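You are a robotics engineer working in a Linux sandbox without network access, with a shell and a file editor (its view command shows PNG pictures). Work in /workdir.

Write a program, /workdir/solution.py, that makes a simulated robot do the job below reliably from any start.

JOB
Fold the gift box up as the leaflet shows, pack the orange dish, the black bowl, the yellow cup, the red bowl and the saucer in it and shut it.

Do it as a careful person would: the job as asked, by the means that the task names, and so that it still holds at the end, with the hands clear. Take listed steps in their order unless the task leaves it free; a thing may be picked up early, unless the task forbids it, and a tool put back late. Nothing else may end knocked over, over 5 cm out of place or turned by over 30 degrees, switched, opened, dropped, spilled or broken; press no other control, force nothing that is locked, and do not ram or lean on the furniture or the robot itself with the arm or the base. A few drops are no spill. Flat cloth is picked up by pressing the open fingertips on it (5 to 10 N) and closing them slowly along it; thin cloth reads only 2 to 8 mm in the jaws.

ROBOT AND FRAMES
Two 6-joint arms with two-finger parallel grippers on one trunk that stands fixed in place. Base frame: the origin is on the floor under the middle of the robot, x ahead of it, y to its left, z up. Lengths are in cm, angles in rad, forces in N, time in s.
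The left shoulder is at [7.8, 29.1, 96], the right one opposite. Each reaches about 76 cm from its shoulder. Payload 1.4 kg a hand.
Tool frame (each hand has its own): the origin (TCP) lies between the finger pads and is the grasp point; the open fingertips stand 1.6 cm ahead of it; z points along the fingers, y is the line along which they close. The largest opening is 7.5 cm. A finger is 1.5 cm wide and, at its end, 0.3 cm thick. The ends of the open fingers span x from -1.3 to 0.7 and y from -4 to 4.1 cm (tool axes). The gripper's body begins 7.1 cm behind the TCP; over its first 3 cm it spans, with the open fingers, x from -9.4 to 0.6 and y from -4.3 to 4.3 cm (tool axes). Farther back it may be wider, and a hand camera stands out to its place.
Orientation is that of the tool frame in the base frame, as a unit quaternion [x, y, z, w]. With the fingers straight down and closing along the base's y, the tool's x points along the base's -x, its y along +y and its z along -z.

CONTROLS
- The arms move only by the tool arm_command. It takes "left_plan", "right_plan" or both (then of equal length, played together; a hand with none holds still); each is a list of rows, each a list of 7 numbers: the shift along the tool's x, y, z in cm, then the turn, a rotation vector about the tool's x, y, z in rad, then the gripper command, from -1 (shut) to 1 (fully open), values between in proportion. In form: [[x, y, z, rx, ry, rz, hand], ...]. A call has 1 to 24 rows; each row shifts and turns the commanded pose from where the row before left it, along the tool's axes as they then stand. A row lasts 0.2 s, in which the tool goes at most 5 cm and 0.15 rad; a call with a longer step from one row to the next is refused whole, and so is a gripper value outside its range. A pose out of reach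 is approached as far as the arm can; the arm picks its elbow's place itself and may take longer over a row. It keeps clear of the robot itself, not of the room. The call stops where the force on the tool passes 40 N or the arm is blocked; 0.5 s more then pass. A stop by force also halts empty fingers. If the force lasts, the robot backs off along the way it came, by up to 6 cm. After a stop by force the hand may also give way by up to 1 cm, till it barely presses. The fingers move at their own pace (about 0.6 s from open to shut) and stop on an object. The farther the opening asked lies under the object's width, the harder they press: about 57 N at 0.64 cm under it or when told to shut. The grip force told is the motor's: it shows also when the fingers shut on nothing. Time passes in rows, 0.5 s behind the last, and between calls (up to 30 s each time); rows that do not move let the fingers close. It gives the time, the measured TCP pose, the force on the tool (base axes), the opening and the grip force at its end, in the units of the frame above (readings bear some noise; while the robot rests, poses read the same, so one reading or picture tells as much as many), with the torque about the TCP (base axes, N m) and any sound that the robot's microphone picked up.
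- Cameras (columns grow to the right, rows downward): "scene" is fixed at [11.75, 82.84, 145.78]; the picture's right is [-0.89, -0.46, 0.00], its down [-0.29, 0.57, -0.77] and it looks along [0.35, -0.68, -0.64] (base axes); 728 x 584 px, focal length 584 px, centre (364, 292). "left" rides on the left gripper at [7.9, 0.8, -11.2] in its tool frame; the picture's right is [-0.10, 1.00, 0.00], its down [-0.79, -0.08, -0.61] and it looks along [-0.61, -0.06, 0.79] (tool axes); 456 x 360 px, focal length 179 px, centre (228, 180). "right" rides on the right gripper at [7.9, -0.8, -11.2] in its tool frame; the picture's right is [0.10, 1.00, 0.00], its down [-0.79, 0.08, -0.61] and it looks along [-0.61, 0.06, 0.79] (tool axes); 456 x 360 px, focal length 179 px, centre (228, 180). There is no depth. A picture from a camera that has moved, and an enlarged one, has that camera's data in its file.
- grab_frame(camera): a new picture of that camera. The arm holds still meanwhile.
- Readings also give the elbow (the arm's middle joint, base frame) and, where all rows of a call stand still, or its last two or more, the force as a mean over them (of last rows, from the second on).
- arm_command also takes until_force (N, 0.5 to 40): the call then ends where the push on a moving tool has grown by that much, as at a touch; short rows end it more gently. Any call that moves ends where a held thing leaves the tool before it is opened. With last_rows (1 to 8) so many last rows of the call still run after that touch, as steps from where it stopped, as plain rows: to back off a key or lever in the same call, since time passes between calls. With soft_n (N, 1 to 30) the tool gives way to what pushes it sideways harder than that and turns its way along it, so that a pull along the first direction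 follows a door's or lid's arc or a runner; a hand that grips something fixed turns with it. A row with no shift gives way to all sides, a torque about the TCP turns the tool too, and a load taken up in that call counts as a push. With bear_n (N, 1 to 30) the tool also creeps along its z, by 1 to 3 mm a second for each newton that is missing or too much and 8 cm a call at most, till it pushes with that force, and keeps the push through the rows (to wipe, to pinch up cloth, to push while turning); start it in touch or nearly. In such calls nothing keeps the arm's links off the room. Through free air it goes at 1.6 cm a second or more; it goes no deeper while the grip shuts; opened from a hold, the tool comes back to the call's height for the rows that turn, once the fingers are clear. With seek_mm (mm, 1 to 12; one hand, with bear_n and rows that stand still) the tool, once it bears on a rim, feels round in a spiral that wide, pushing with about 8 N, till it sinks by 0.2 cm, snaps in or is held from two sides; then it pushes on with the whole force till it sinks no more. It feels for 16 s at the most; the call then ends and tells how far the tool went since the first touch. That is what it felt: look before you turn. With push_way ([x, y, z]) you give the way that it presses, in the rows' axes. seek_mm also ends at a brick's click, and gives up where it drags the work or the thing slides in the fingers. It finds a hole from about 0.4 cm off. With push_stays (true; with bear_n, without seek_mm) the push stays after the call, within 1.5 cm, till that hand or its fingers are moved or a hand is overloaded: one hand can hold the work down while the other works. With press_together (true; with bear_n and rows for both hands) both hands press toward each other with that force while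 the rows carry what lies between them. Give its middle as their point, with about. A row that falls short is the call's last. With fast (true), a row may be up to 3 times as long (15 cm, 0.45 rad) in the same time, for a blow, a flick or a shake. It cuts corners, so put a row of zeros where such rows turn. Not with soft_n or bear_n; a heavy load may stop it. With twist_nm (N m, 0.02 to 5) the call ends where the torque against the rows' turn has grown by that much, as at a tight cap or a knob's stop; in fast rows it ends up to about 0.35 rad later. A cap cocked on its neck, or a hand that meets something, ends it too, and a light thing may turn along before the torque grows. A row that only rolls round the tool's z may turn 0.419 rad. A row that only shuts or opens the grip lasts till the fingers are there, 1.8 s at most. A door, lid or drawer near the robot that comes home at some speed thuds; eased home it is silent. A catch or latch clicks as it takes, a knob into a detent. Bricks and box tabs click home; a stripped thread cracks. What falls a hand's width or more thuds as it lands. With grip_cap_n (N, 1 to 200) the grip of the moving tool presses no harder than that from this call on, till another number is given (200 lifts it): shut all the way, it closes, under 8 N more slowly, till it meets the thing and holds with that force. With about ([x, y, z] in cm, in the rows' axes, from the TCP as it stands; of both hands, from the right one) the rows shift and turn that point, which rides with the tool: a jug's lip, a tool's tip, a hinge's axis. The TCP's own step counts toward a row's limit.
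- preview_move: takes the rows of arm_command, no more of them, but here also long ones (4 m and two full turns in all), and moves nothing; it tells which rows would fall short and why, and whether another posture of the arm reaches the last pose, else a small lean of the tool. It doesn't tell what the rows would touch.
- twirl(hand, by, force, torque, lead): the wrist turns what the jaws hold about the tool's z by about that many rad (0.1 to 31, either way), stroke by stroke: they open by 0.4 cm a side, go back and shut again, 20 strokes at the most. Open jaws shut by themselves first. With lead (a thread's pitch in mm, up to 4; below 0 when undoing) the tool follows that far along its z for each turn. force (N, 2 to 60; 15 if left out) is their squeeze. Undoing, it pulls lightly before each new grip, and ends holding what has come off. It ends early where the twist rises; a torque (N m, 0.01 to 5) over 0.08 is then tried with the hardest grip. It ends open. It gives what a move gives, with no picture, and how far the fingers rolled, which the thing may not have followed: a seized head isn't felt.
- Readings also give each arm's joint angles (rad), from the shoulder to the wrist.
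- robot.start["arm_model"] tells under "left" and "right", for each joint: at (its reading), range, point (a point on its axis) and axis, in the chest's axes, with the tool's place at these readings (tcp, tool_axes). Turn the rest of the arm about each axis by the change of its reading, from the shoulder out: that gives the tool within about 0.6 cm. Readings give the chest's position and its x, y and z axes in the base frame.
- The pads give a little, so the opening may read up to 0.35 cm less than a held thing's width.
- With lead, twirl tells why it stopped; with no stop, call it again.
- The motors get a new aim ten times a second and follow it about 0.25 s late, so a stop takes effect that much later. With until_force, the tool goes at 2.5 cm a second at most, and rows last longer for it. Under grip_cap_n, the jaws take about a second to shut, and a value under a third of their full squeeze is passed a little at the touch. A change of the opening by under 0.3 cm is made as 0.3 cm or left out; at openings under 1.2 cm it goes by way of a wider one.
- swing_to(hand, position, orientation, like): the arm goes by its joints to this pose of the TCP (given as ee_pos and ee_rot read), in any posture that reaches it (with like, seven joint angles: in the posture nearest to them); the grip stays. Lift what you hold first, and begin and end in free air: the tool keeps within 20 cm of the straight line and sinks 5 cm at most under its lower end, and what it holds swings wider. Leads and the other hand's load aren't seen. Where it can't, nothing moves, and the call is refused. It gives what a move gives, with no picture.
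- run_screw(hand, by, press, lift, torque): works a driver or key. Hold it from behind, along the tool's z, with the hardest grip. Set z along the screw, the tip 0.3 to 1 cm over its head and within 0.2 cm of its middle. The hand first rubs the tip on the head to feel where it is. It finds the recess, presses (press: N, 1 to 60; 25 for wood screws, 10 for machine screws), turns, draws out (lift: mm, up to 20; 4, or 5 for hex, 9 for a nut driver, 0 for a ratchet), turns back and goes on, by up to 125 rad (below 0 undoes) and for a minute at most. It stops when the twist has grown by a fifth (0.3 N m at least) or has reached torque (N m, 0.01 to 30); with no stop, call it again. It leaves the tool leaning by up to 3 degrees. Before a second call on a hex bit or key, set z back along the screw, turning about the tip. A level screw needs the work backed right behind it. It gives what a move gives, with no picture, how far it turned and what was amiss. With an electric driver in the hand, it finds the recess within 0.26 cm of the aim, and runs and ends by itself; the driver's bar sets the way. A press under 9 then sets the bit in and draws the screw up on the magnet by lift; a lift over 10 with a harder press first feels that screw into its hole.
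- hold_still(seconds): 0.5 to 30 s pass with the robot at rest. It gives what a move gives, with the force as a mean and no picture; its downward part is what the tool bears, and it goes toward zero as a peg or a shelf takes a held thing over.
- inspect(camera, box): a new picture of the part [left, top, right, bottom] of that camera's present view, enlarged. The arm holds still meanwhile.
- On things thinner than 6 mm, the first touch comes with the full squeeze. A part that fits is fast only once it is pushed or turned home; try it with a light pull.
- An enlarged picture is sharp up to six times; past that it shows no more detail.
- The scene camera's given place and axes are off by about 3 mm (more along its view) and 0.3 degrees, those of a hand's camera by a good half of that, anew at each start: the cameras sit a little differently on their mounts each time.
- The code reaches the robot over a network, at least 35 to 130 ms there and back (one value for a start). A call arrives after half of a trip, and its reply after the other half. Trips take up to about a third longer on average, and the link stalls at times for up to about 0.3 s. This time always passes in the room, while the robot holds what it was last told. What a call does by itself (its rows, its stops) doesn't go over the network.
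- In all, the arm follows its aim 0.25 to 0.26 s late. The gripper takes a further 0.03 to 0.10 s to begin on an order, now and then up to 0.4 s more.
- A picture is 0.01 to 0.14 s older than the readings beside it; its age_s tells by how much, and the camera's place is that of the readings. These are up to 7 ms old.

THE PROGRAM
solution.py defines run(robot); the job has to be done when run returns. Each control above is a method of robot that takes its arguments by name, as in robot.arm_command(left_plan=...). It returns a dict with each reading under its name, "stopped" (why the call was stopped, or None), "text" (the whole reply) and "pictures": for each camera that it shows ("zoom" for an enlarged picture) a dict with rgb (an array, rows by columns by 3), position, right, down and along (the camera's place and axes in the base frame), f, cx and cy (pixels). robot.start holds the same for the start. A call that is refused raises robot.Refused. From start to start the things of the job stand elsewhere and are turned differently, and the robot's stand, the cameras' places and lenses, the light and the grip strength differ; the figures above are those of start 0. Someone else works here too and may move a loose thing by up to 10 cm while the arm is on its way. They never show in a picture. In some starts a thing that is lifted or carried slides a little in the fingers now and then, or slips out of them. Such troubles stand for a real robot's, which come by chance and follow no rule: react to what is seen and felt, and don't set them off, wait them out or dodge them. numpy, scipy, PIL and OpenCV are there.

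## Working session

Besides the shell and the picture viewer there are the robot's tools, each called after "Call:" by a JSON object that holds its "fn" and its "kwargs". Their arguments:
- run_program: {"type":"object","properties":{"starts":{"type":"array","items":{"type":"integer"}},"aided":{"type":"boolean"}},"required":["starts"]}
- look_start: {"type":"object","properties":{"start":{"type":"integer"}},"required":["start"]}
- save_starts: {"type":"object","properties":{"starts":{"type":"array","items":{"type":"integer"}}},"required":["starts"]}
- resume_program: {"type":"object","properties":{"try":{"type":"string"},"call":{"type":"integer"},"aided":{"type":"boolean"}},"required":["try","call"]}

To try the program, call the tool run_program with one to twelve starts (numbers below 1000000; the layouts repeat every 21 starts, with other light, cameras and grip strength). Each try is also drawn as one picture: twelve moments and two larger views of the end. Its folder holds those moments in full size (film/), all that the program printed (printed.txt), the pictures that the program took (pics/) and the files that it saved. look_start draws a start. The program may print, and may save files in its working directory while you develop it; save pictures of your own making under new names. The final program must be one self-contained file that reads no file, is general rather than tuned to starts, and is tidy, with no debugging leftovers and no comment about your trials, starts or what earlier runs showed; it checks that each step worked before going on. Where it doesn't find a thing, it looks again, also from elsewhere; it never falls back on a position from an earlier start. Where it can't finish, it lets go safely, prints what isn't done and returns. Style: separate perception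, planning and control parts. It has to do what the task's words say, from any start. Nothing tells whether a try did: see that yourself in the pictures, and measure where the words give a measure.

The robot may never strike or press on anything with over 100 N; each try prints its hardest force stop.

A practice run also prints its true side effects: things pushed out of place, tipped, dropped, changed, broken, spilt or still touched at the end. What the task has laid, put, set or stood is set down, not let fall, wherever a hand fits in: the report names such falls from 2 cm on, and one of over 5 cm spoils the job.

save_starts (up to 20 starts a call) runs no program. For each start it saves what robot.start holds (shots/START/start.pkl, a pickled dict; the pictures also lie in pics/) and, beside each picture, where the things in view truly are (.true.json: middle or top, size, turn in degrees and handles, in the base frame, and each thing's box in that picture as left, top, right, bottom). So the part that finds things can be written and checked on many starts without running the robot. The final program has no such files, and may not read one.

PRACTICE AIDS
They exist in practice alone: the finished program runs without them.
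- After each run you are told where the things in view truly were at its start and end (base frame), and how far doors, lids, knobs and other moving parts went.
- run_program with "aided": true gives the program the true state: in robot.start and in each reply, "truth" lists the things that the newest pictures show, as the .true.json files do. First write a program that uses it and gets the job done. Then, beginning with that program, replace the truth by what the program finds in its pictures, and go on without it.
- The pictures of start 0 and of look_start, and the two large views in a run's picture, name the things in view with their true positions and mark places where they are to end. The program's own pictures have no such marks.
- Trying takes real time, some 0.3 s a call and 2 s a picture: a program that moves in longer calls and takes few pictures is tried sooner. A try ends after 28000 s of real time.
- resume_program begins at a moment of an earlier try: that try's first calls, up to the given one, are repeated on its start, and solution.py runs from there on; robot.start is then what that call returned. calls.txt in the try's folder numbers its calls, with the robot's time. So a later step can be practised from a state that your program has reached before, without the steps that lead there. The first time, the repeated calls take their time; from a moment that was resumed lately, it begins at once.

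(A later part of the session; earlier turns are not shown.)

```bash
        """The open ways of holding the box by a side where it stands, with their costs."""
        found = []
        for side in self.sides:
            if box.fold(side) > 12 * DEG:
                task = Carry(side, box, None)
                for way in self.ways(task, box, task.shapes(box)):
                    cost = self.rate(way, box.place[None], np.arange(1), list(self.room.dishes))[1].min(initial=math.inf)
                    if cost < math.inf:
                        found.append((cost, side, way))
        return sorted(found, key=lambda row: row[0])

    def carrying(self, box, target, carriers):
        """The cost and the task of sliding the box to a place."""
        path, best = path_between(box.place, target), (math.inf, None)
        if self.standing_room(box, path[len(path) // 2:]).all():
            for first_cost, side, way in carriers:
                if first_cost < best[0]:
                    index, costs, _ = self.rate(way, path, np.arange(len(path)))
                    if len(index) == len(path) and max(first_cost, costs.max()) < best[0]:
                        best = max(first_cost, costs.max()), Carry(side, box, path)
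                        best[1].way = way
        return best

    def relocation(self, box, tasks, cost_here):
        """The task of moving the box, if the rest of the job is the easier for it."""
        places, later = self.GRID.reshape(-1, 3), 0.0
        for task, shape in tasks[:0:-1]:
            later = later + self.cost_map(task, shape)
            later = np.minimum(later, later.min() + self.CARRY_COST + 1)
        totals = self.cost_map(*tasks[0]) + later + self.CARRY_COST
        apart = np.linalg.norm((places - box.place) * vec(1, 1, 20), axis=1)
        best_total, best = min(cost_here, self.CLOSED + 5) + (later + 0 * apart)[apart.argmin()], None
        totals, carriers = totals + 0.04 * apart, None
        for k in np.argsort(totals)[:150]:
            if totals[k] < best_total and apart[k] > 2:
                carriers = self.carriers(box) if carriers is None else carriers
                path = path_between(box.place, places[k])
                total = totals[k] + self.PARK_COST * len(self.swept_dishes(box, path, 2.5))
                if total < best_total:
                    cost, task = self.carrying(box, places[k], carriers)
                    if total + cost / 2 < best_total:
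                        best_total, best = total + cost / 2, task
        return best

    def pick_first_side(self, box):
        """The box can't be moved until one side is up."""
        def cost(side):
            prise = Prise(side, 42 * DEG)
            return self.choose(prise, box) + self.choose(Bend(side, SQUARE), prise.outcome(box))

        self.sides.sort(key=cost)

    def plan(self, box):
        """The next task with its ways: one of the job's, or moving the box or a dish to make room for it."""
        tasks = self.remaining(box)
        if not tasks:
            return None
        task, packing = tasks[0][0], isinstance(tasks[0][0], Pack)
        cost = self.choose(task, box)
        carry = self.relocation(box, tasks, cost) if max(map(box.fold, self.sides)) > 12 * DEG else None
        if carry:
            for name in self.swept_dishes(box, carry.path, 2.5):
                return self.parking(name, box, carry.path)
            task = carry
        elif cost == math.inf:
            raise Failed(f"no hand can {task}")
        elif packing:
            return task if self.choose_transfer(task, box) < cost + 4 else self.parking(task.name, box)
        for way in filter(None, (task.way, task.holder)):
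            balls = self.rate(way, box.place[None], np.arange(1))[2]
            lying = balls[0][:, :, :len(balls[1]) // 2], balls[1][:len(balls[1]) // 2]
            for name, near in zip(self.room.dishes, self.in_the_way(lying, self.room.dishes)):
                if near[0]:
                    return self.parking(name, box, carry.path if carry else ())
        return task

    # ---- Routes ----

    def route(self, hand, start, end, opening, box, other_balls, held=None):
        """Goals that take a hand from one posture to another, clear of everything."""
        tree = cKDTree(np.vstack([raised_points(box)[0], box.point((0, 0, 0))]))

        def margins(q):
            centres, radii = balls = arm_balls(hand, q, opening)
            distances = [centres[..., 2] - TABLE, tree.query(centres, distance_upper_bound=15)[0]]
            distances += [self.room.dish_distance(name, centres) for name in self.room.dishes if name != held]
            return np.min([self.room_margin(balls), (np.min(distances, 0) - radii).min(-1),
                           balls_gap(balls, other_balls) - 2], 0)

        def lifted(q, height):
            tcp, rot = forward(hand, q)
            raised = inverse(hand, tcp + height * UP, rot)
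            return raised if posture_margin(raised) > -0.5 else q - vec(0, height / 50, 0, 0, 0, 0)

        generator = np.random.default_rng(0)
        ends = np.minimum(margins(np.array([start, end])), 2.5) - 0.3
        for attempt in range(600):
            height = (0, 4, 8, 14, 20)[attempt % 5]
            vias = [start, lifted(start, height), lifted(end, height), end]
            if attempt >= 5:
                via = (vias[1] + vias[2]) / 2 + generator.normal(size=6) * min(0.6, 0.1 + attempt / 300)
                if posture_margin(via) < 0:
                    continue
                vias.insert(2, via)
            path = np.array([a + part * (b - a) for a, b in zip(vias, vias[1:])
                             for part in steps(0, 1, 0.07 / (np.abs((b - a) * vec(1, 1, 1, 0.6, 0.6, 0.6)).max() + 1e-6))])
            tcps, rots = forward(hand, path)
            wanted = np.min([ends[k] + 0.3 * np.linalg.norm(tcps - forward(hand, q)[0], axis=1)
                             for k, q in enumerate((start, end))], 0)
            if (margins(path) >= np.minimum(wanted, 2.5)).all():
                return [Goal(tcp + rot @ TIP, rot, TIP, opening) for tcp, rot in zip(tcps, rots)]
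        raise Setback(f"no clear route for the {hand} hand")
''')
p='src/a_head.py'; s=open(p).read()
s=s.replace('import math\n','import math\nfrom collections import Counter\n').replace('from scipy.spatial import Conv','from scipy.ndimage import uniform_filter\nfrom scipy.spatial import Conv')
s=s.replace('''    """A step of the job could not be done."""
''','''    """The job can't be finished."""


class Setback(Exception):
    """A step has gone wrong and has to be planned anew."""
''')
open(p,'w').write(s)
E
cat > tmp/c5.py <<'E'
exec(open('dev/off.py').read())
rooms={}
for n in range(40):
    r=R0(n); rig=Rig(r); views=[]
    for c in('scene','left','right'):
        v=rig.view(c,r.start['pictures'][c]); rig.belief.update(v); views.append(v)
    room=Room(); room.survey(views,rig.box); room.find_dishes(views,DN); rooms[n]=(room,rig.box)
    o=[]
    for k in DN:
        t=r.truth.get(k)
        o.append(k[:3]+(' -' if k not in room.dishes else ' ?' if not t else f" {np.linalg.norm(room.dishes[k][:2]-t['centre'][:2]):.1f}"))
        if t: room.dishes[k]=vec(*t['centre'][:2],TABLE)
    if any(x[4:] in '-?' or float(x[4:])>1.2 for x in o): print(n,' '.join(o),flush=True)
for k,v in list(globals().items()):
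    if isinstance(v,type) and v.__module__=='__main__': v.__module__='sol'; setattr(_m,k,v)
pickle.dump(rooms,open('tmp/rooms.pkl','wb'))
E
cat > tmp/p1.py <<'E'
exec(open('dev/off.py').read())
rooms=pickle.load(open('tmp/rooms.pkl','rb'))
def sim(n,verbose):
    room,box=rooms[n]; box=Box(*box.place); pl=Planner(room); t0=time.time(); pl.pick_first_side(box); out=[]
    for i in range(70):
        t1=time.time()
        try: task=pl.plan(box)
        except Failed as e: out.append(f'FAILED {e}'); break
        if task is None: break
        w=task.way; c=pl.rate(w,box.place[None],np.arange(1))[1]
        if verbose: print(i,task,w.hand,[np.round(x,2).tolist() for x in w.style],round(float(w.cost),2),c.round(2),task.holder and (np.round(task.holder.style[0],1).tolist(),round(float(task.holder.cost),2)),f'{time.time()-t1:.1f}s',flush=True)
        if isinstance(task,Carry): box=task.outcome(box).placed(*task.path[-1]); out.append(f'[{box.x:.0f},{box.y:.0f},{D(box.yaw):.0f}]')
        elif isinstance(task,Pack): box=box.copy(); box.contents[task.name]=w.style[0]; del room.dishes[task.name]; out.append(f'{task.name[0]}{c[0]:.1f}')
        elif isinstance(task,Park): room.dishes[task.name]=box.point(w.style[0]); out.append(f'park {task.name[:3]}{room.dishes[task.name][:2].round()}')
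        else: box=task.outcome(box); out.append(f'{type(task).__name__[:2]}{c[0]:.1f}')
    print(n,rooms[n][1].place[:2].round(),' '.join(out),f'{time.time()-t0:.0f}s',flush=True)
for n in sys.argv[2:]: sim(int(n),sys.argv[1]=='v')
E
export OMP_NUM_THREADS=1 OPENBLAS_NUM_THREADS=1; python3 tmp/c5.py; python3 tmp/p1.py v 10
```

```text
0 ora - bla 0.4 yel 0.6 red 0.5 sau 0.3
3 ora 0.4 bla - yel 0.9 red 0.3 sau 0.9
9 ora 0.0 bla 0.2 yel - red 0.4 sau 0.5
11 ora - bla 0.5 yel 0.3 red 0.7 sau 0.5
13 ora 0.2 bla 0.2 yel - red 0.2 sau 0.2
16 ora 0.7 bla 0.8 yel 0.8 red - sau 0.6
24 ora 0.0 bla 0.8 yel 0.2 red 0.1 sau -
28 ora 0.8 bla - yel 0.5 red 0.5 sau 0.6
37 ora 0.1 bla 0.2 yel 0.3 red - sau 0.5
38 ora 0.2 bla 0.3 yel 0.5 red 0.4 sau -
39 ora 0.3 bla 0.1 yel 0.2 red 0.1 sau -Traceback (most recent call last):
  File "/workdir/tmp/p1.py", line 17, in <module>
    for n in sys.argv[2:]: sim(int(n),sys.argv[1]=='v')
                           ~~~^^^^^^^^^^^^^^^^^^^^^^^^^
  File "/workdir/tmp/p1.py", line 4, in sim
    room,box=rooms[n]; box=Box(*box.place); pl=Planner(room); t0=time.time(); pl.pick_first_side(box); out=[]
                                                                              ~~~~~~~~~~~~~~~~~~^^^^^
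  File "/workdir/src/d_plan2.py", line 315, in pick_first_side
    self.sides.sort(key=cost)
    ~~~~~~~~~~~~~~~^^^^^^^^^^
  File "/workdir/src/d_plan2.py", line 313, in cost
    return self.choose(prise, box) + self.choose(Bend(side, SQUARE), prise.outcome(box))
           ~~~~~~~~~~~^^^^^^^^^^^^
  File "/workdir/src/d_plan2.py", line 185, in choose
    cost, chosen = self.best(task, box, box.place[None], 12 if task.holding else 1, list(self.room.dishes))
                   ~~~~~~~~~^^^^^^^^^^^^^^^^^^^^^^^^^^^^^^^^^^^^^^^^^^^^^^^^^^^^^^^^^^^^^^^^^^^^^^^^^^^^^^^
  File "/workdir/src/d_plan2.py", line 159, in best
    index, cost, balls = self.rate(way, places, everywhere[known.max(1) > way.cost], dishes)
                         ~~~~~~~~~^^^^^^^^^^^^^^^^^^^^^^^^^^^^^^^^^^^^^^^^^^^^^^^^^^^^^^^^^^
  File "/workdir/src/d_plan2.py", line 140, in rate
    self.room_margin(lying), platform_margin(commanded)]
    ~~~~~~~~~~~~~~~~^^^^^^^
  File "/workdir/src/d_plan2.py", line 100, in room_margin
    return np.minimum(platform_margin(balls), (self.room.leaflet_distance(centres) - radii).min(-1) - 0.5)
                      ~~~~~~~~~~~~~~~^^^^^^^
  File "/workdir/src/d_plan2.py", line 57, in platform_margin
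    return (np.linalg.norm(beyond, axis=-1) - radii)[..., :-4].min(-1) - 1.5
            ~~~~~~~~~~~~~~~~~~~~~~~~~~~~~~~~^~~~~~~
ValueError: operands could not be broadcast together with shapes (1,2,22) (20,) 
```

```bash
cd /workdir && ls -la src dev tmp | head -120 && wc -l src/*.py
```

```text
dev:
total 56
drwxr-xr-x  2 agent agent 4096 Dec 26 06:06 .
drwxr-xr-x 11 agent agent 4096 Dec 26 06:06 ..
-rw-r--r--  1 agent agent  773 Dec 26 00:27 base0.py
-rw-r--r--  1 agent agent 7079 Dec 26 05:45 dbg.py
-rw-r--r--  1 agent agent 4948 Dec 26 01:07 exp.py
-rw-r--r--  1 agent agent 2183 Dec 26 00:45 kin.py
-rw-r--r--  1 agent agent 1077 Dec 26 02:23 lib.py
-rwxr-xr-x  1 agent agent  301 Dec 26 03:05 mk.sh
-rw-r--r--  1 agent agent 2091 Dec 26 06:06 off.py
-rw-r--r--  1 agent agent  710 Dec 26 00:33 pics.py
-rw-r--r--  1 agent agent 1103 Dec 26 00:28 util.py
-rwxr-xr-x  1 agent agent  939 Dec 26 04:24 v.sh

src:
total 144
drwxr-xr-x  2 agent agent  4096 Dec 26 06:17 .
drwxr-xr-x 11 agent agent  4096 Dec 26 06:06 ..
-rw-r--r--  1 agent agent  1776 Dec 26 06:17 a_head.py
-rw-r--r--  1 agent agent 16101 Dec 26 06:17 b_models.py
-rw-r--r--  1 agent agent 21788 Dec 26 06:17 c_see.py
-rw-r--r--  1 agent agent  7329 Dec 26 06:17 c_see2.py
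-rw-r--r--  1 agent agent 30875 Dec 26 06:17 d_plan.py
-rw-r--r--  1 agent agent 19988 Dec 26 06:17 d_plan2.py
-rw-r--r--  1 agent agent 10400 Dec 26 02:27 e_control.py
-rw-r--r--  1 agent agent 17367 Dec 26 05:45 f_job.py

tmp:
total 175804
drwxr-xr-x  3 agent agent      4096 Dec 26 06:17 .
drwxr-xr-x 11 agent agent      4096 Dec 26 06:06 ..
-rw-r--r--  1 agent agent    922560 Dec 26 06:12 a.png
-rw-r--r--  1 agent agent   1766550 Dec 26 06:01 b.png
-rw-r--r--  1 agent agent       960 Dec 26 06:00 c1.py
-rw-r--r--  1 agent agent      1974 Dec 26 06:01 c2.py
-rw-r--r--  1 agent agent       875 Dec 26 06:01 c3.py
-rw-r--r--  1 agent agent       477 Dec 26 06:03 c4.py
-rw-r--r--  1 agent agent       826 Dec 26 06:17 c5.py
-rw-r--r--  1 agent agent       766 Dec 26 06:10 c6.py
-rw-r--r--  1 agent agent      1501 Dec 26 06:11 c7.py
-rw-r--r--  1 agent agent       936 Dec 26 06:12 c8.py
-rw-r--r--  1 agent agent       560 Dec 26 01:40 d1.py
-rw-r--r--  1 agent agent     22768 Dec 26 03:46 d_plan_v2.py
-rw-r--r--  1 agent agent       738 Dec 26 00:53 e1.py
-rw-r--r--  1 agent agent       468 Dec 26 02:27 e10.py
-rw-r--r--  1 agent agent      2436 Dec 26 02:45 e11.py
-rw-r--r--  1 agent agent      2712 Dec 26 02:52 e12.py
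-rw-r--r--  1 agent agent       680 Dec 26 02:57 e13.py
-rw-r--r--  1 agent agent       624 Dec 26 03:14 e14.py
-rw-r--r--  1 agent agent      1284 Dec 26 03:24 e15.py
-rw-r--r--  1 agent agent       752 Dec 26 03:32 e16.py
-rw-r--r--  1 agent agent      2063 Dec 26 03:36 e17.py
-rw-r--r--  1 agent agent      2657 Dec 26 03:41 e18.py
-rw-r--r--  1 agent agent      2680 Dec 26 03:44 e19.py
-rw-r--r--  1 agent agent      1091 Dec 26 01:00 e2.py
-rw-r--r--  1 agent agent       935 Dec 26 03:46 e20.py
-rw-r--r--  1 agent agent       155 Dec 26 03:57 e21.py
-rw-r--r--  1 agent agent       796 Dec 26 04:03 e22.py
-rw-r--r--  1 agent agent       988 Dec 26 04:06 e23.py
-rw-r--r--  1 agent agent       154 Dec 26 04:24 e24.py
-rw-r--r--  1 agent agent       166 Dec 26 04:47 e25.py
-rw-r--r--  1 agent agent      1643 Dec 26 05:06 e26.py
-rw-r--r--  1 agent agent       143 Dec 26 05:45 e27.py
-rw-r--r--  1 agent agent      1199 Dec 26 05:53 e28.py
-rw-r--r--  1 agent agent      1860 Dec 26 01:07 e3.py
-rw-r--r--  1 agent agent      2899 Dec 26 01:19 e4.py
-rw-r--r--  1 agent agent      2273 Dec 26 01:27 e5.py
-rw-r--r--  1 agent agent      2447 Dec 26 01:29 e6.py
-rw-r--r--  1 agent agent       590 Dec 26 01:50 e7.py
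-rw-r--r--  1 agent agent      1955 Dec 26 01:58 e8.py
-rw-r--r--  1 agent agent      1780 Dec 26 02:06 e9.py
-rw-r--r--  1 agent agent     13444 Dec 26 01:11 err.pkl
-rw-r--r--  1 agent agent     11476 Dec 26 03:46 f_job_v2.py
-rw-r--r--  1 agent agent 122696447 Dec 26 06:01 first.pkl
-rw-r--r--  1 agent agent       833 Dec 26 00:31 g.py
-rw-r--r--  1 agent agent      1519 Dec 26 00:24 geo.py
-rw-r--r--  1 agent agent       739 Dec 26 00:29 kin0.py
-rw-r--r--  1 agent agent      2239 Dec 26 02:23 l0
-rw-r--r--  1 agent agent      2253 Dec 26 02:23 l1
-rw-r--r--  1 agent agent   2578990 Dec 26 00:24 leaf0.png
-rw-r--r--  1 agent agent   2596226 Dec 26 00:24 leaf1.png
-rw-r--r--  1 agent agent         0 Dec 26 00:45 log.txt
-rw-r--r--  1 agent agent   3695619 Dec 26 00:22 m0.png
-rw-r--r--  1 agent agent    186153 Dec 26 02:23 m1.png
-rw-r--r--  1 agent agent      3614 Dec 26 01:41 m1.py
-rw-r--r--  1 agent agent      1142 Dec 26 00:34 p.py
-rw-r--r--  1 agent agent      1371 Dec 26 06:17 p1.py
-rw-r--r--  1 agent agent      2516 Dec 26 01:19 pinch.py
-rw-r--r--  1 agent agent      1613 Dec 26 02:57 push_op.py
-rw-r--r--  1 agent agent      1787 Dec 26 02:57 push_sec.py
-rw-r--r--  1 agent agent   1682236 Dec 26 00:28 rect.png
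-rw-r--r--  1 agent agent      1025 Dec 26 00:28 rect.py
-rw-r--r--  1 agent agent  43573537 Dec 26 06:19 rooms.pkl
drwxr-xr-x  2 agent agent      4096 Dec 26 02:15 src_v1
-rw-r--r--  1 agent agent       698 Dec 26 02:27 t.py
-rw-r--r--  1 agent agent       840 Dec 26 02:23 t2.py
-rw-r--r--  1 agent agent       549 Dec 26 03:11 t3.py
-rw-r--r--  1 agent agent       563 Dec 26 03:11 t4.py
-rw-r--r--  1 agent agent       495 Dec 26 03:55 t5.py
-rw-r--r--  1 agent agent       891 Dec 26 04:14 t6.py
-rw-r--r--  1 agent agent       266 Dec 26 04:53 t7.py
-rw-r--r--  1 agent agent       769 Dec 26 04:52 t8.py
-rw-r--r--  1 agent agent       443 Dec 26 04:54 t9.py
    80 src/a_head.py
   354 src/b_models.py
   435 src/c_see.py
   136 src/c_see2.py
   766 src/d_plan.py
   376 src/d_plan2.py
   226 src/e_control.py
   329 src/f_job.py
  2702 total
```

```bash
cd /workdir && cat src/a_head.py src/b_models.py
```

```text
"""Fold a mailer box from its flat blank, pack five dishes in it and shut it.

Parts: models (arm, hand, box), perception, planning, control and the job itself.
Lengths are in cm, forces in N and angles in rad unless a name or a comment says degrees.
"""
import itertools
import math
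from collections import Counter

import cv2
import numpy as np
from scipy.ndimage import uniform_filter
from scipy.spatial import ConvexHull, cKDTree
from scipy.spatial.transform import Rotation

TABLE = 74.0
UP = np.array([0.0, 0.0, 1.0])
HANDS = {"left": 1.0, "right": -1.0}
OTHER = {"left": "right", "right": "left"}
DEG = math.pi / 180
SQUARE = math.pi / 2


class Failed(Exception):
    """The job can't be finished."""


class Setback(Exception):
    """A step has gone wrong and has to be planned anew."""


def vec(*values):
    return np.array(values, float)


def unit(v):
    v = np.asarray(v, float)
    return v / np.linalg.norm(v)


def turn(rotvec):
    """Rotation matrix of a rotation vector."""
    return cv2.Rodrigues(np.asarray(rotvec, float))[0]


def rotvec_of(matrix):
    return Rotation.from_matrix(matrix).as_rotvec()


def rx(a):
    return turn((a, 0, 0))


def ry(a):
    return turn((0, a, 0))


def rz(a):
    return turn((0, 0, a))


def axes(z, x):
    """Orientation with the given z axis and its x axis as near to x as can be."""
    z = unit(z)
    x = unit(np.asarray(x, float) - np.dot(x, z) * z)
    return np.stack([x, np.cross(z, x), z], 1)


def dot(a, b):
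    return (a * b).sum(-1)


def steps(first, last, step):
    """Evenly spaced values after first, up to last, at most a step apart."""
    return np.linspace(first, last, math.ceil(abs(last - first) / step + 1e-6) + 1)[1:]


def wrap(a):
    return (a + math.pi) % (2 * math.pi) - math.pi


# ======================================================================================
# Models: the arm and the hand
# ======================================================================================

JOINT_LOW = vec(-2.583, -1.536, 0.39, -1.536, 0.035, -2.059)
JOINT_HIGH = vec(3.019, 2.059, 3.054, 1.536, 3.107, 2.059)
JOINT_STIFFNESS = vec(80, 80, 80, 10, 10, 10)               # N m / rad
JOINT_SLACK = vec(4.0, 17.0, 6.0, 11.0, 8.5, 5.0) / 1000    # lag that friction causes
UPPER_ARM = 26.4
FOREARM = math.hypot(24.5, 6.0)
FOREARM_KINK = math.atan2(6.0, 24.5)
WRIST_LINK = 7.4
WRIST_TO_TCP = vec(4.4, 0, 16.63)
FULL_OPENING = 7.5
TIP = vec(0.15, 0, 1.6)                                     # between the fingertips, tool frame


def arm_base(hand):
    return vec(6, 30 * HANDS[hand], 96)


def arm_plane(heading):
    """The outward and the sideways direction of an arm."""
    cos, sin = np.cos(heading), np.sin(heading)
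    return np.stack([cos, sin, 0 * cos], -1), np.stack([-sin, cos, 0 * cos], -1)


def arm_chain(hand, q):
    """TCP, tool orientation, and the shoulder, elbow and two wrist points, of one or many postures."""
    s = HANDS[hand]
    out, side = arm_plane(-s * q[..., 0])

    def ahead(pitch):
        return np.cos(pitch)[..., None] * out - np.sin(pitch)[..., None] * UP

    forearm = q[..., 1] + q[..., 2] - SQUARE
    hand_pitch = forearm + q[..., 3]
    shoulder = arm_base(hand) + 2 * out
    elbow = shoulder + UPPER_ARM * ahead(q[..., 1] - SQUARE)
    pitch = elbow + FOREARM * ahead(forearm - FOREARM_KINK)
    wrist = pitch + WRIST_LINK * ahead(hand_pitch)
    yaw, roll = s * (q[..., 4:5] - SQUARE), -s * q[..., 5:6]
    z = np.cos(yaw) * ahead(hand_pitch) + np.sin(yaw) * side
    y = (np.cos(roll) * (np.cos(yaw) * side - np.sin(yaw) * ahead(hand_pitch))
         + np.sin(roll) * ahead(hand_pitch - SQUARE))
    rot = np.stack([np.cross(y, z), y, z], -1)
    return wrist + rot @ WRIST_TO_TCP, rot, (shoulder, elbow, pitch, wrist)


def forward(hand, q):
    return arm_chain(hand, q)[:2]


def inverse(hand, tcp, rot):
    """Joint angles for one or many tool poses; NaN beyond the arm's length."""
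    s = HANDS[hand]
    d = tcp - rot @ WRIST_TO_TCP - arm_base(hand)
    heading = np.arctan2(d[..., 1], d[..., 0])
    out, side = arm_plane(heading)
    y, z = rot[..., 1], rot[..., 2]
    pitch = wrap(np.arctan2(-z[..., 2], dot(z, out)) - SQUARE) + SQUARE
    yaw = np.arcsin(np.clip(dot(z, side), -1, 1))
    cos, sin = np.cos(pitch), np.sin(pitch)
    roll = np.arctan2(dot(y, out) * sin + y[..., 2] * cos,
                      dot(y, side) * np.cos(yaw) + (y[..., 2] * sin - dot(y, out) * cos) * np.sin(yaw))
    far, up = dot(d, out) - 2 - WRIST_LINK * cos, d[..., 2] + WRIST_LINK * sin
    c = (far ** 2 + up ** 2 - UPPER_ARM ** 2 - FOREARM ** 2) / (2 * UPPER_ARM * FOREARM)
    bend = np.arccos(np.where(np.abs(c) <= 1, c, np.nan))
    q2 = np.arctan2(far, up) - np.arctan2(FOREARM * np.sin(bend), UPPER_ARM + FOREARM * c)
    q3 = bend + FOREARM_KINK
    return np.stack([-s * heading, q2, q3, pitch - (q2 + q3 - SQUARE), SQUARE + s * yaw, -s * roll], -1)


def joint_margin(q):
    """Distance of the nearest joint from its limit; negative when the pose is out of reach."""
    return np.nan_to_num(np.minimum(q - JOINT_LOW, JOINT_HIGH - q).min(-1), nan=-1.0)


def jacobian(hand, q, point):
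    """Velocity of a point riding on the tool (cm) and the tool's spin, per joint (6 x 6)."""
    s = HANDS[hand]
    _, rot, (shoulder, elbow, pitch, wrist) = arm_chain(hand, q)
    side = arm_plane(-s * q[..., 0])[1]
    across = np.cross(wrist - pitch, side) / WRIST_LINK
    spin = np.stack([0 * side - s * UP, side, side, side, s * across, -s * rot[..., 2]], -2)
    at = np.stack([0 * side + arm_base(hand), shoulder, elbow, pitch, wrist, wrist], -2)
    return np.concatenate([np.cross(spin, point[..., None, :] - at), spin], -1).swapaxes(-1, -2)


def give(hand, q, point, force, moment):
    """How far the soft joints have to be commanded beyond q to exert a load (moment in N cm)."""
    load = np.concatenate([force, moment], -1)
    return dot(jacobian(hand, q, point).swapaxes(-1, -2), load[..., None, :]) / 100 / JOINT_STIFFNESS


def corners(xs, ys, zs):
    return np.array([(x, y, z) for x in xs for y in ys for z in zs], float)


def hand_hulls(opening):
    """The hand as convex point sets in its tool frame: two fingers of four parts, body and camera."""
    sections = [(1.6, -0.4, 0.25), (-1.0, -3.0, 1.0), (-3.4, -5.6, 2.1), (-5.0, -9.6, 2.6),
                (-7.1, -9.6, 2.2)]              # along a finger: z, least x, thickness
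    hulls = []
    for side in (-1, 1):
        rings = [corners((x, 0.7), (side * opening / 2, side * (opening / 2 + t)), (z,))
                 for z, x, t in sections]
        hulls += [np.vstack(pair) for pair in zip(rings, rings[1:])]
    hulls.append(corners((-9.4, 0.7), (-4.4, 4.4), (-7.1, -10.1)))
    hulls.append(np.array([(3.0 * math.cos(a) - 4.4, 3.0 * math.sin(a), z)
                           for a in np.arange(8) * math.pi / 4 for z in (-10, -20)]))
    hulls.append(corners((-1.5, 7.0), (-1.5, 1.5), (-12.2, -13.8)))
    hulls.append(corners((6.6, 10.0), (-2.2, 2.2), (-10.3, -13.8)))
    return hulls


def wrist_motor(hand, q, pitch, wrist):
    """The far end of the motor that stands out from the wrist."""
    return wrist + np.cross(wrist - pitch, arm_plane(-HANDS[hand] * q[..., 0])[1])


def link_hulls(hand, q):
    """Upper arm, forearm, wrist and its motor as convex point sets in the base frame."""
    joints = arm_chain(hand, q)[2]
    joints += (wrist_motor(hand, q, *joints[2:]),)
    ball = np.vstack([np.eye(3), -np.eye(3), corners((-1, 1), (-1, 1), (-1, 1)) * 0.6])
    return [np.vstack([a + ball * radius, b + ball * radius])
            for a, b, radius in zip(joints, joints[1:], (6.5, 6.5, 4.5, 3.4))]


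HAND_BALLS = np.array([(0, 0, 0.3, 1.3), (-1.8, 0, -2.6, 2.6), (-2, 2, -7.6, 3.4), (-2, -2, -7.6, 3.4),
                       (-7, 2, -7.6, 3.4), (-7, -2, -7.6, 3.4), (-4.4, 0, -12, 3.4), (-4.4, 0, -17, 3.8),
                       (3, 0, -13, 1.9), (8.3, 0, -12, 2.8)])


def arm_balls(hand, q, opening=0.0):
    """Centres and radii of balls that stand for the arm in one or many postures."""
    tcp, rot, (shoulder, elbow, pitch, wrist) = arm_chain(hand, q)
    spread = vec(0, opening / 2, 0, 0)
    balls = np.vstack([HAND_BALLS[:2] - spread, HAND_BALLS[:2] + spread, HAND_BALLS[2:]])
    motor = wrist_motor(hand, q, pitch, wrist)
    centres = [tcp + rot @ ball[:3] for ball in balls] + [motor, (motor + wrist) / 2, wrist, pitch]
    centres += [pitch + k / 4 * (elbow - pitch) for k in (1, 2, 3, 4)]
    centres += [elbow + k / 3 * (shoulder - elbow) for k in (1, 2)]
    return np.stack(centres, -2), np.concatenate([balls[:, 3], [4.2, 4.5, 5, 5.5, 6, 6.5, 6.5, 6.5]])


# ======================================================================================
# Models: the box
# ======================================================================================
# Box frame: origin on the table under the middle of the floor, y toward the lid, z up.
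# "Near" panels lie at negative x, "far" ones at positive x.  A crease reads 0 when flat.

CARD = 0.3
CREASE_STRENGTH = 1.2           # N cm for each cm of a crease that yields
CREASE_YIELD = 13 * DEG         # a crease keeps nothing of a fold up to this angle
CREASE_KEEPS = 0.655            # and about this share of what goes beyond it


class Panel:
    def __init__(self, name, parent, hinge, outward, outline):
        self.name, self.parent = name, parent
        self.hinge = vec(*hinge, 0)
        self.outward = vec(*outward, 0)
        self.axis = np.cross(self.outward, UP)
        self.outline = np.array(outline, float)
        self.length = float(((self.outline - hinge) @ outward).max())
        self.strength = CREASE_STRENGTH * np.ptp((self.outline - hinge) @ self.axis[:2])


def mirrored(half):
    return half + [(-x, y) for x, y in half[::-1]]


def blank_panels():
    """The panels of the blank as it lies flat, parents first."""
    panels = [
        Panel("floor", None, (0, 0), (0, 1), mirrored([(8.15, -8.67), (8.15, 8.66)])),
        Panel("front wall", "floor", (0, -8.67), (0, -1), mirrored([(8.33, -8.67), (8.33, -13.77)])),
        Panel("wall top", "front wall", (0, -13.77), (0, -1), mirrored([(7.9, -13.77), (7.9, -14.45)])),
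        Panel("inner wall", "wall top", (0, -14.45), (0, -1),
              mirrored([(7.9, -14.45), (7.6, -19.33), (6.25, -19.33), (6.1, -19.65), (2.9, -19.65),
                        (2.75, -19.33)])),
        Panel("back wall", "floor", (0, 8.66), (0, 1), mirrored([(8.17, 8.66), (8.17, 13.74)])),
        Panel("lid", "back wall", (0, 13.74), (0, 1), mirrored([(7.7, 13.74), (7.7, 30.05)])),
        Panel("flap", "lid", (0, 30.05), (0, 1), mirrored([(7.25, 30.05), (6.05, 34.3)])),
    ]
    for side, s in (("near", -1), ("far", 1)):
        for name, parent, hinge, outward, outline in (
                ("side", "floor", (8.15, 0), (1, 0),
                 [(8.15, -8.32), (13.27, -8.32), (13.27, 8.32), (8.15, 8.32)]),
                ("front ear", side + " side", (10.8, -8.32), (0, -1),
                 [(8.48, -8.32), (13.07, -8.32), (13.07, -12.35), (12.1, -14.3), (8.48, -14.3)]),
                ("back ear", side + " side", (10.8, 8.32), (0, 1),
                 [(8.48, 8.32), (13.07, 8.32), (13.07, 12.2), (12.1, 14.1), (8.48, 14.1)]),
                ("wing", "lid", (7.7, 22), (1, 0),
                 [(7.7, 29.38), (12.0, 27.75), (12.0, 19.1), (11.1, 17.3), (10.3, 16.05),
                  (9.44, 15.1), (8.6, 14.6), (7.7, 14.44)])):
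            panels.append(Panel(f"{side} {name}", parent, (s * hinge[0], hinge[1]),
                                (s * outward[0], outward[1]), [(s * x, y) for x, y in outline]))
    return {p.name: p for p in panels}


PANELS = blank_panels()
NAMES = list(PANELS)
SLOTS = [[(s * x, y) for x, y in ((2.67, -7.8), (6.34, -7.8), (6.34, -8.25), (2.67, -8.25))]
         for s in (-1, 1)]


def creases_of(name):
    return ["wall top", "inner wall"] if name == "inner wall" else [name]


def kept_angle(name, peak):
    """The angle that a panel springs back to from its farthest fold."""
    return CREASE_KEEPS * max(0.0, peak - CREASE_YIELD * len(creases_of(name)))


def peak_for(name, angle):
    return angle / CREASE_KEEPS + CREASE_YIELD * len(creases_of(name))


def crease_moment(name, angle, rest):
    """What it takes to hold a panel at an angle, when it lay at rest at another."""
    return PANELS[name].strength * min(1.0, (angle - rest) / (peak_for(name, rest) - rest))


class Box:
    """Where the box stands, how far each crease is folded, whether the tabs are home and what lies where in it."""

    def __init__(self, x, y, yaw, angles=None, locked=False, contents=()):
        self.x, self.y, self.yaw = x, y, yaw
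        self.angles = dict(angles or dict.fromkeys(NAMES[1:], 0.0))
        self.locked, self.contents = locked, dict(contents)

    @property
    def place(self):
        return vec(self.x, self.y, self.yaw)

    def copy(self, **changes):
        box = self.placed(*self.place)
        box.angles.update(changes)
        return box

    def fold(self, name):
        """A panel's angle; the inner wall's is taken over both creases at the top of the front wall."""
        return sum(self.angles[crease] for crease in creases_of(name))

    def folded(self, name, angle):
        return self.copy(**dict.fromkeys(creases_of(name), angle / len(creases_of(name))))

    def placed(self, x, y, yaw):
        return Box(x, y, yaw, self.angles, self.locked, self.contents)

    @property
    def rot(self):
        return rz(self.yaw)

    def point(self, local):
        return vec(self.x, self.y, TABLE) + self.rot @ np.asarray(local, float)

    def local(self, point):
        return (np.asarray(point, float) - vec(self.x, self.y, TABLE)) @ self.rot

    def frames(self):
        """Per panel (R, t), taking points of the flat blank's middle plane to the base frame."""
        frames = {"floor": (self.rot, vec(self.x, self.y, TABLE + CARD / 2))}
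        for name in NAMES[1:]:
            panel = PANELS[name]
            rot, shift = frames[panel.parent]
            own = turn(panel.axis * self.angles[name])
            frames[name] = (rot @ own, shift + rot @ (panel.hinge - own @ panel.hinge))
        return frames

    def hinge(self, name):
        """A crease's middle, its axis, and the outward and upward ways of its panel at angle 0."""
        panel = PANELS[name]
        rot, shift = self.frames()[panel.parent]
        return rot @ panel.hinge + shift, rot @ panel.axis, rot @ panel.outward, rot[:, 2]


def inside(outline, points):
    """Which of the 2-d points lie in the polygon."""
    a, b = outline[None], np.roll(outline, -1, 0)[None]
    x, y = points[:, :1], points[:, 1:2]
    spans = (a[..., 1] > y) != (b[..., 1] > y)
    cross = a[..., 0] + (y - a[..., 1]) * (b[..., 0] - a[..., 0]) / (b[..., 1] - a[..., 1] + 1e-12)
    return (spans & (x < cross)).sum(1) % 2 == 1


def card_samples(spacing=1.1):
    """Points all over the flat blank, with the index of the panel that each lies on."""
    rows = []
    for k, panel in enumerate(PANELS.values()):
        low, high = panel.outline.min(0), panel.outline.max(0)
        grid = np.array(list(itertools.product(np.arange(low[0] + 0.6, high[0], spacing),
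                                               np.arange(low[1] + 0.6, high[1], spacing))))
        rim = [a + (b - a) * part for a, b in zip(panel.outline, np.roll(panel.outline, -1, 0))
               for part in steps(0, 1, 0.7 / np.linalg.norm(b - a))]
        rows += [(k, x, y, 0) for x, y in (*grid[inside(panel.outline, grid)], *rim)]
    rows = np.array(rows)
    return rows[:, 0].astype(int), rows[:, 1:]


CARD_PANEL, CARD_POINT = card_samples()


def card_points(box):
    frames = box.frames()
    rots, shifts = (np.array([frames[name][k] for name in NAMES]) for k in (0, 1))
    return np.einsum("nij,nj->ni", rots[CARD_PANEL], CARD_POINT) + shifts[CARD_PANEL]


# ======================================================================================
# Models: the dishes and the leaflet
# ======================================================================================

class Dish:
    """A round dish.  Its colour is log(R / G), log(B / G) and the log of its brightness over the table's."""

    def __init__(self, name, diameter, height, foot, colour, spread):
        self.name, self.radius, self.height = name, diameter / 2, height
        self.colour, self.spread = vec(*colour), vec(*spread)
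        self.flare = math.atan2((diameter - foot) / 2, height)
        circle = arm_plane(np.arange(20) * math.pi / 10)[0]
        self.points = np.vstack([circle * self.radius + height * UP, circle * foot / 2,
                                 circle * (0.3 * diameter + 0.2 * foot) + height / 2 * UP])


DISHES = {dish.name: dish for dish in (
    Dish("orange dish", 5.0, 1.9, 3.2, (0.57, -0.5, -0.2), (0.14, 0.14, 0.35)),
    Dish("black bowl", 4.4, 2.0, 2.4, (0.08, -0.08, -0.95), (0.07, 0.07, 0.4)),
    Dish("yellow cup", 4.0, 2.2, 3.5, (0.29, -0.87, -0.35), (0.1, 0.25, 0.45)),
    Dish("red bowl", 4.8, 2.0, 2.8, (0.84, -0.18, -0.45), (0.2, 0.09, 0.35)),
    Dish("saucer", 5.4, 1.6, 4.0, (0.08, -0.14, 0.46), (0.05, 0.05, 0.22)))}



class Leaflet:
    """A board that leans back on a stand."""

    WIDTH, HEIGHT, LEAN, DEPTH = 42.6, 30.0, 30 * DEG, 17.0

    def __init__(self, x, y, yaw):
        self.foot, self.rot = vec(x, y, TABLE), rz(yaw) @ ry(self.LEAN)
        sides = (-self.WIDTH / 2, self.WIDTH / 2)
        self.hull = self.foot + np.vstack([corners((0,), sides, (0, self.HEIGHT)) @ self.rot.T,
                                           corners((self.DEPTH,), sides, (0,)) @ rz(yaw).T])

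    def distance(self, points):
        local = (points - self.foot) @ self.rot
        return np.linalg.norm(local - np.clip(local, (0, -self.WIDTH / 2, 0), (self.DEPTH, self.WIDTH / 2, self.HEIGHT)),
                              axis=-1)
```

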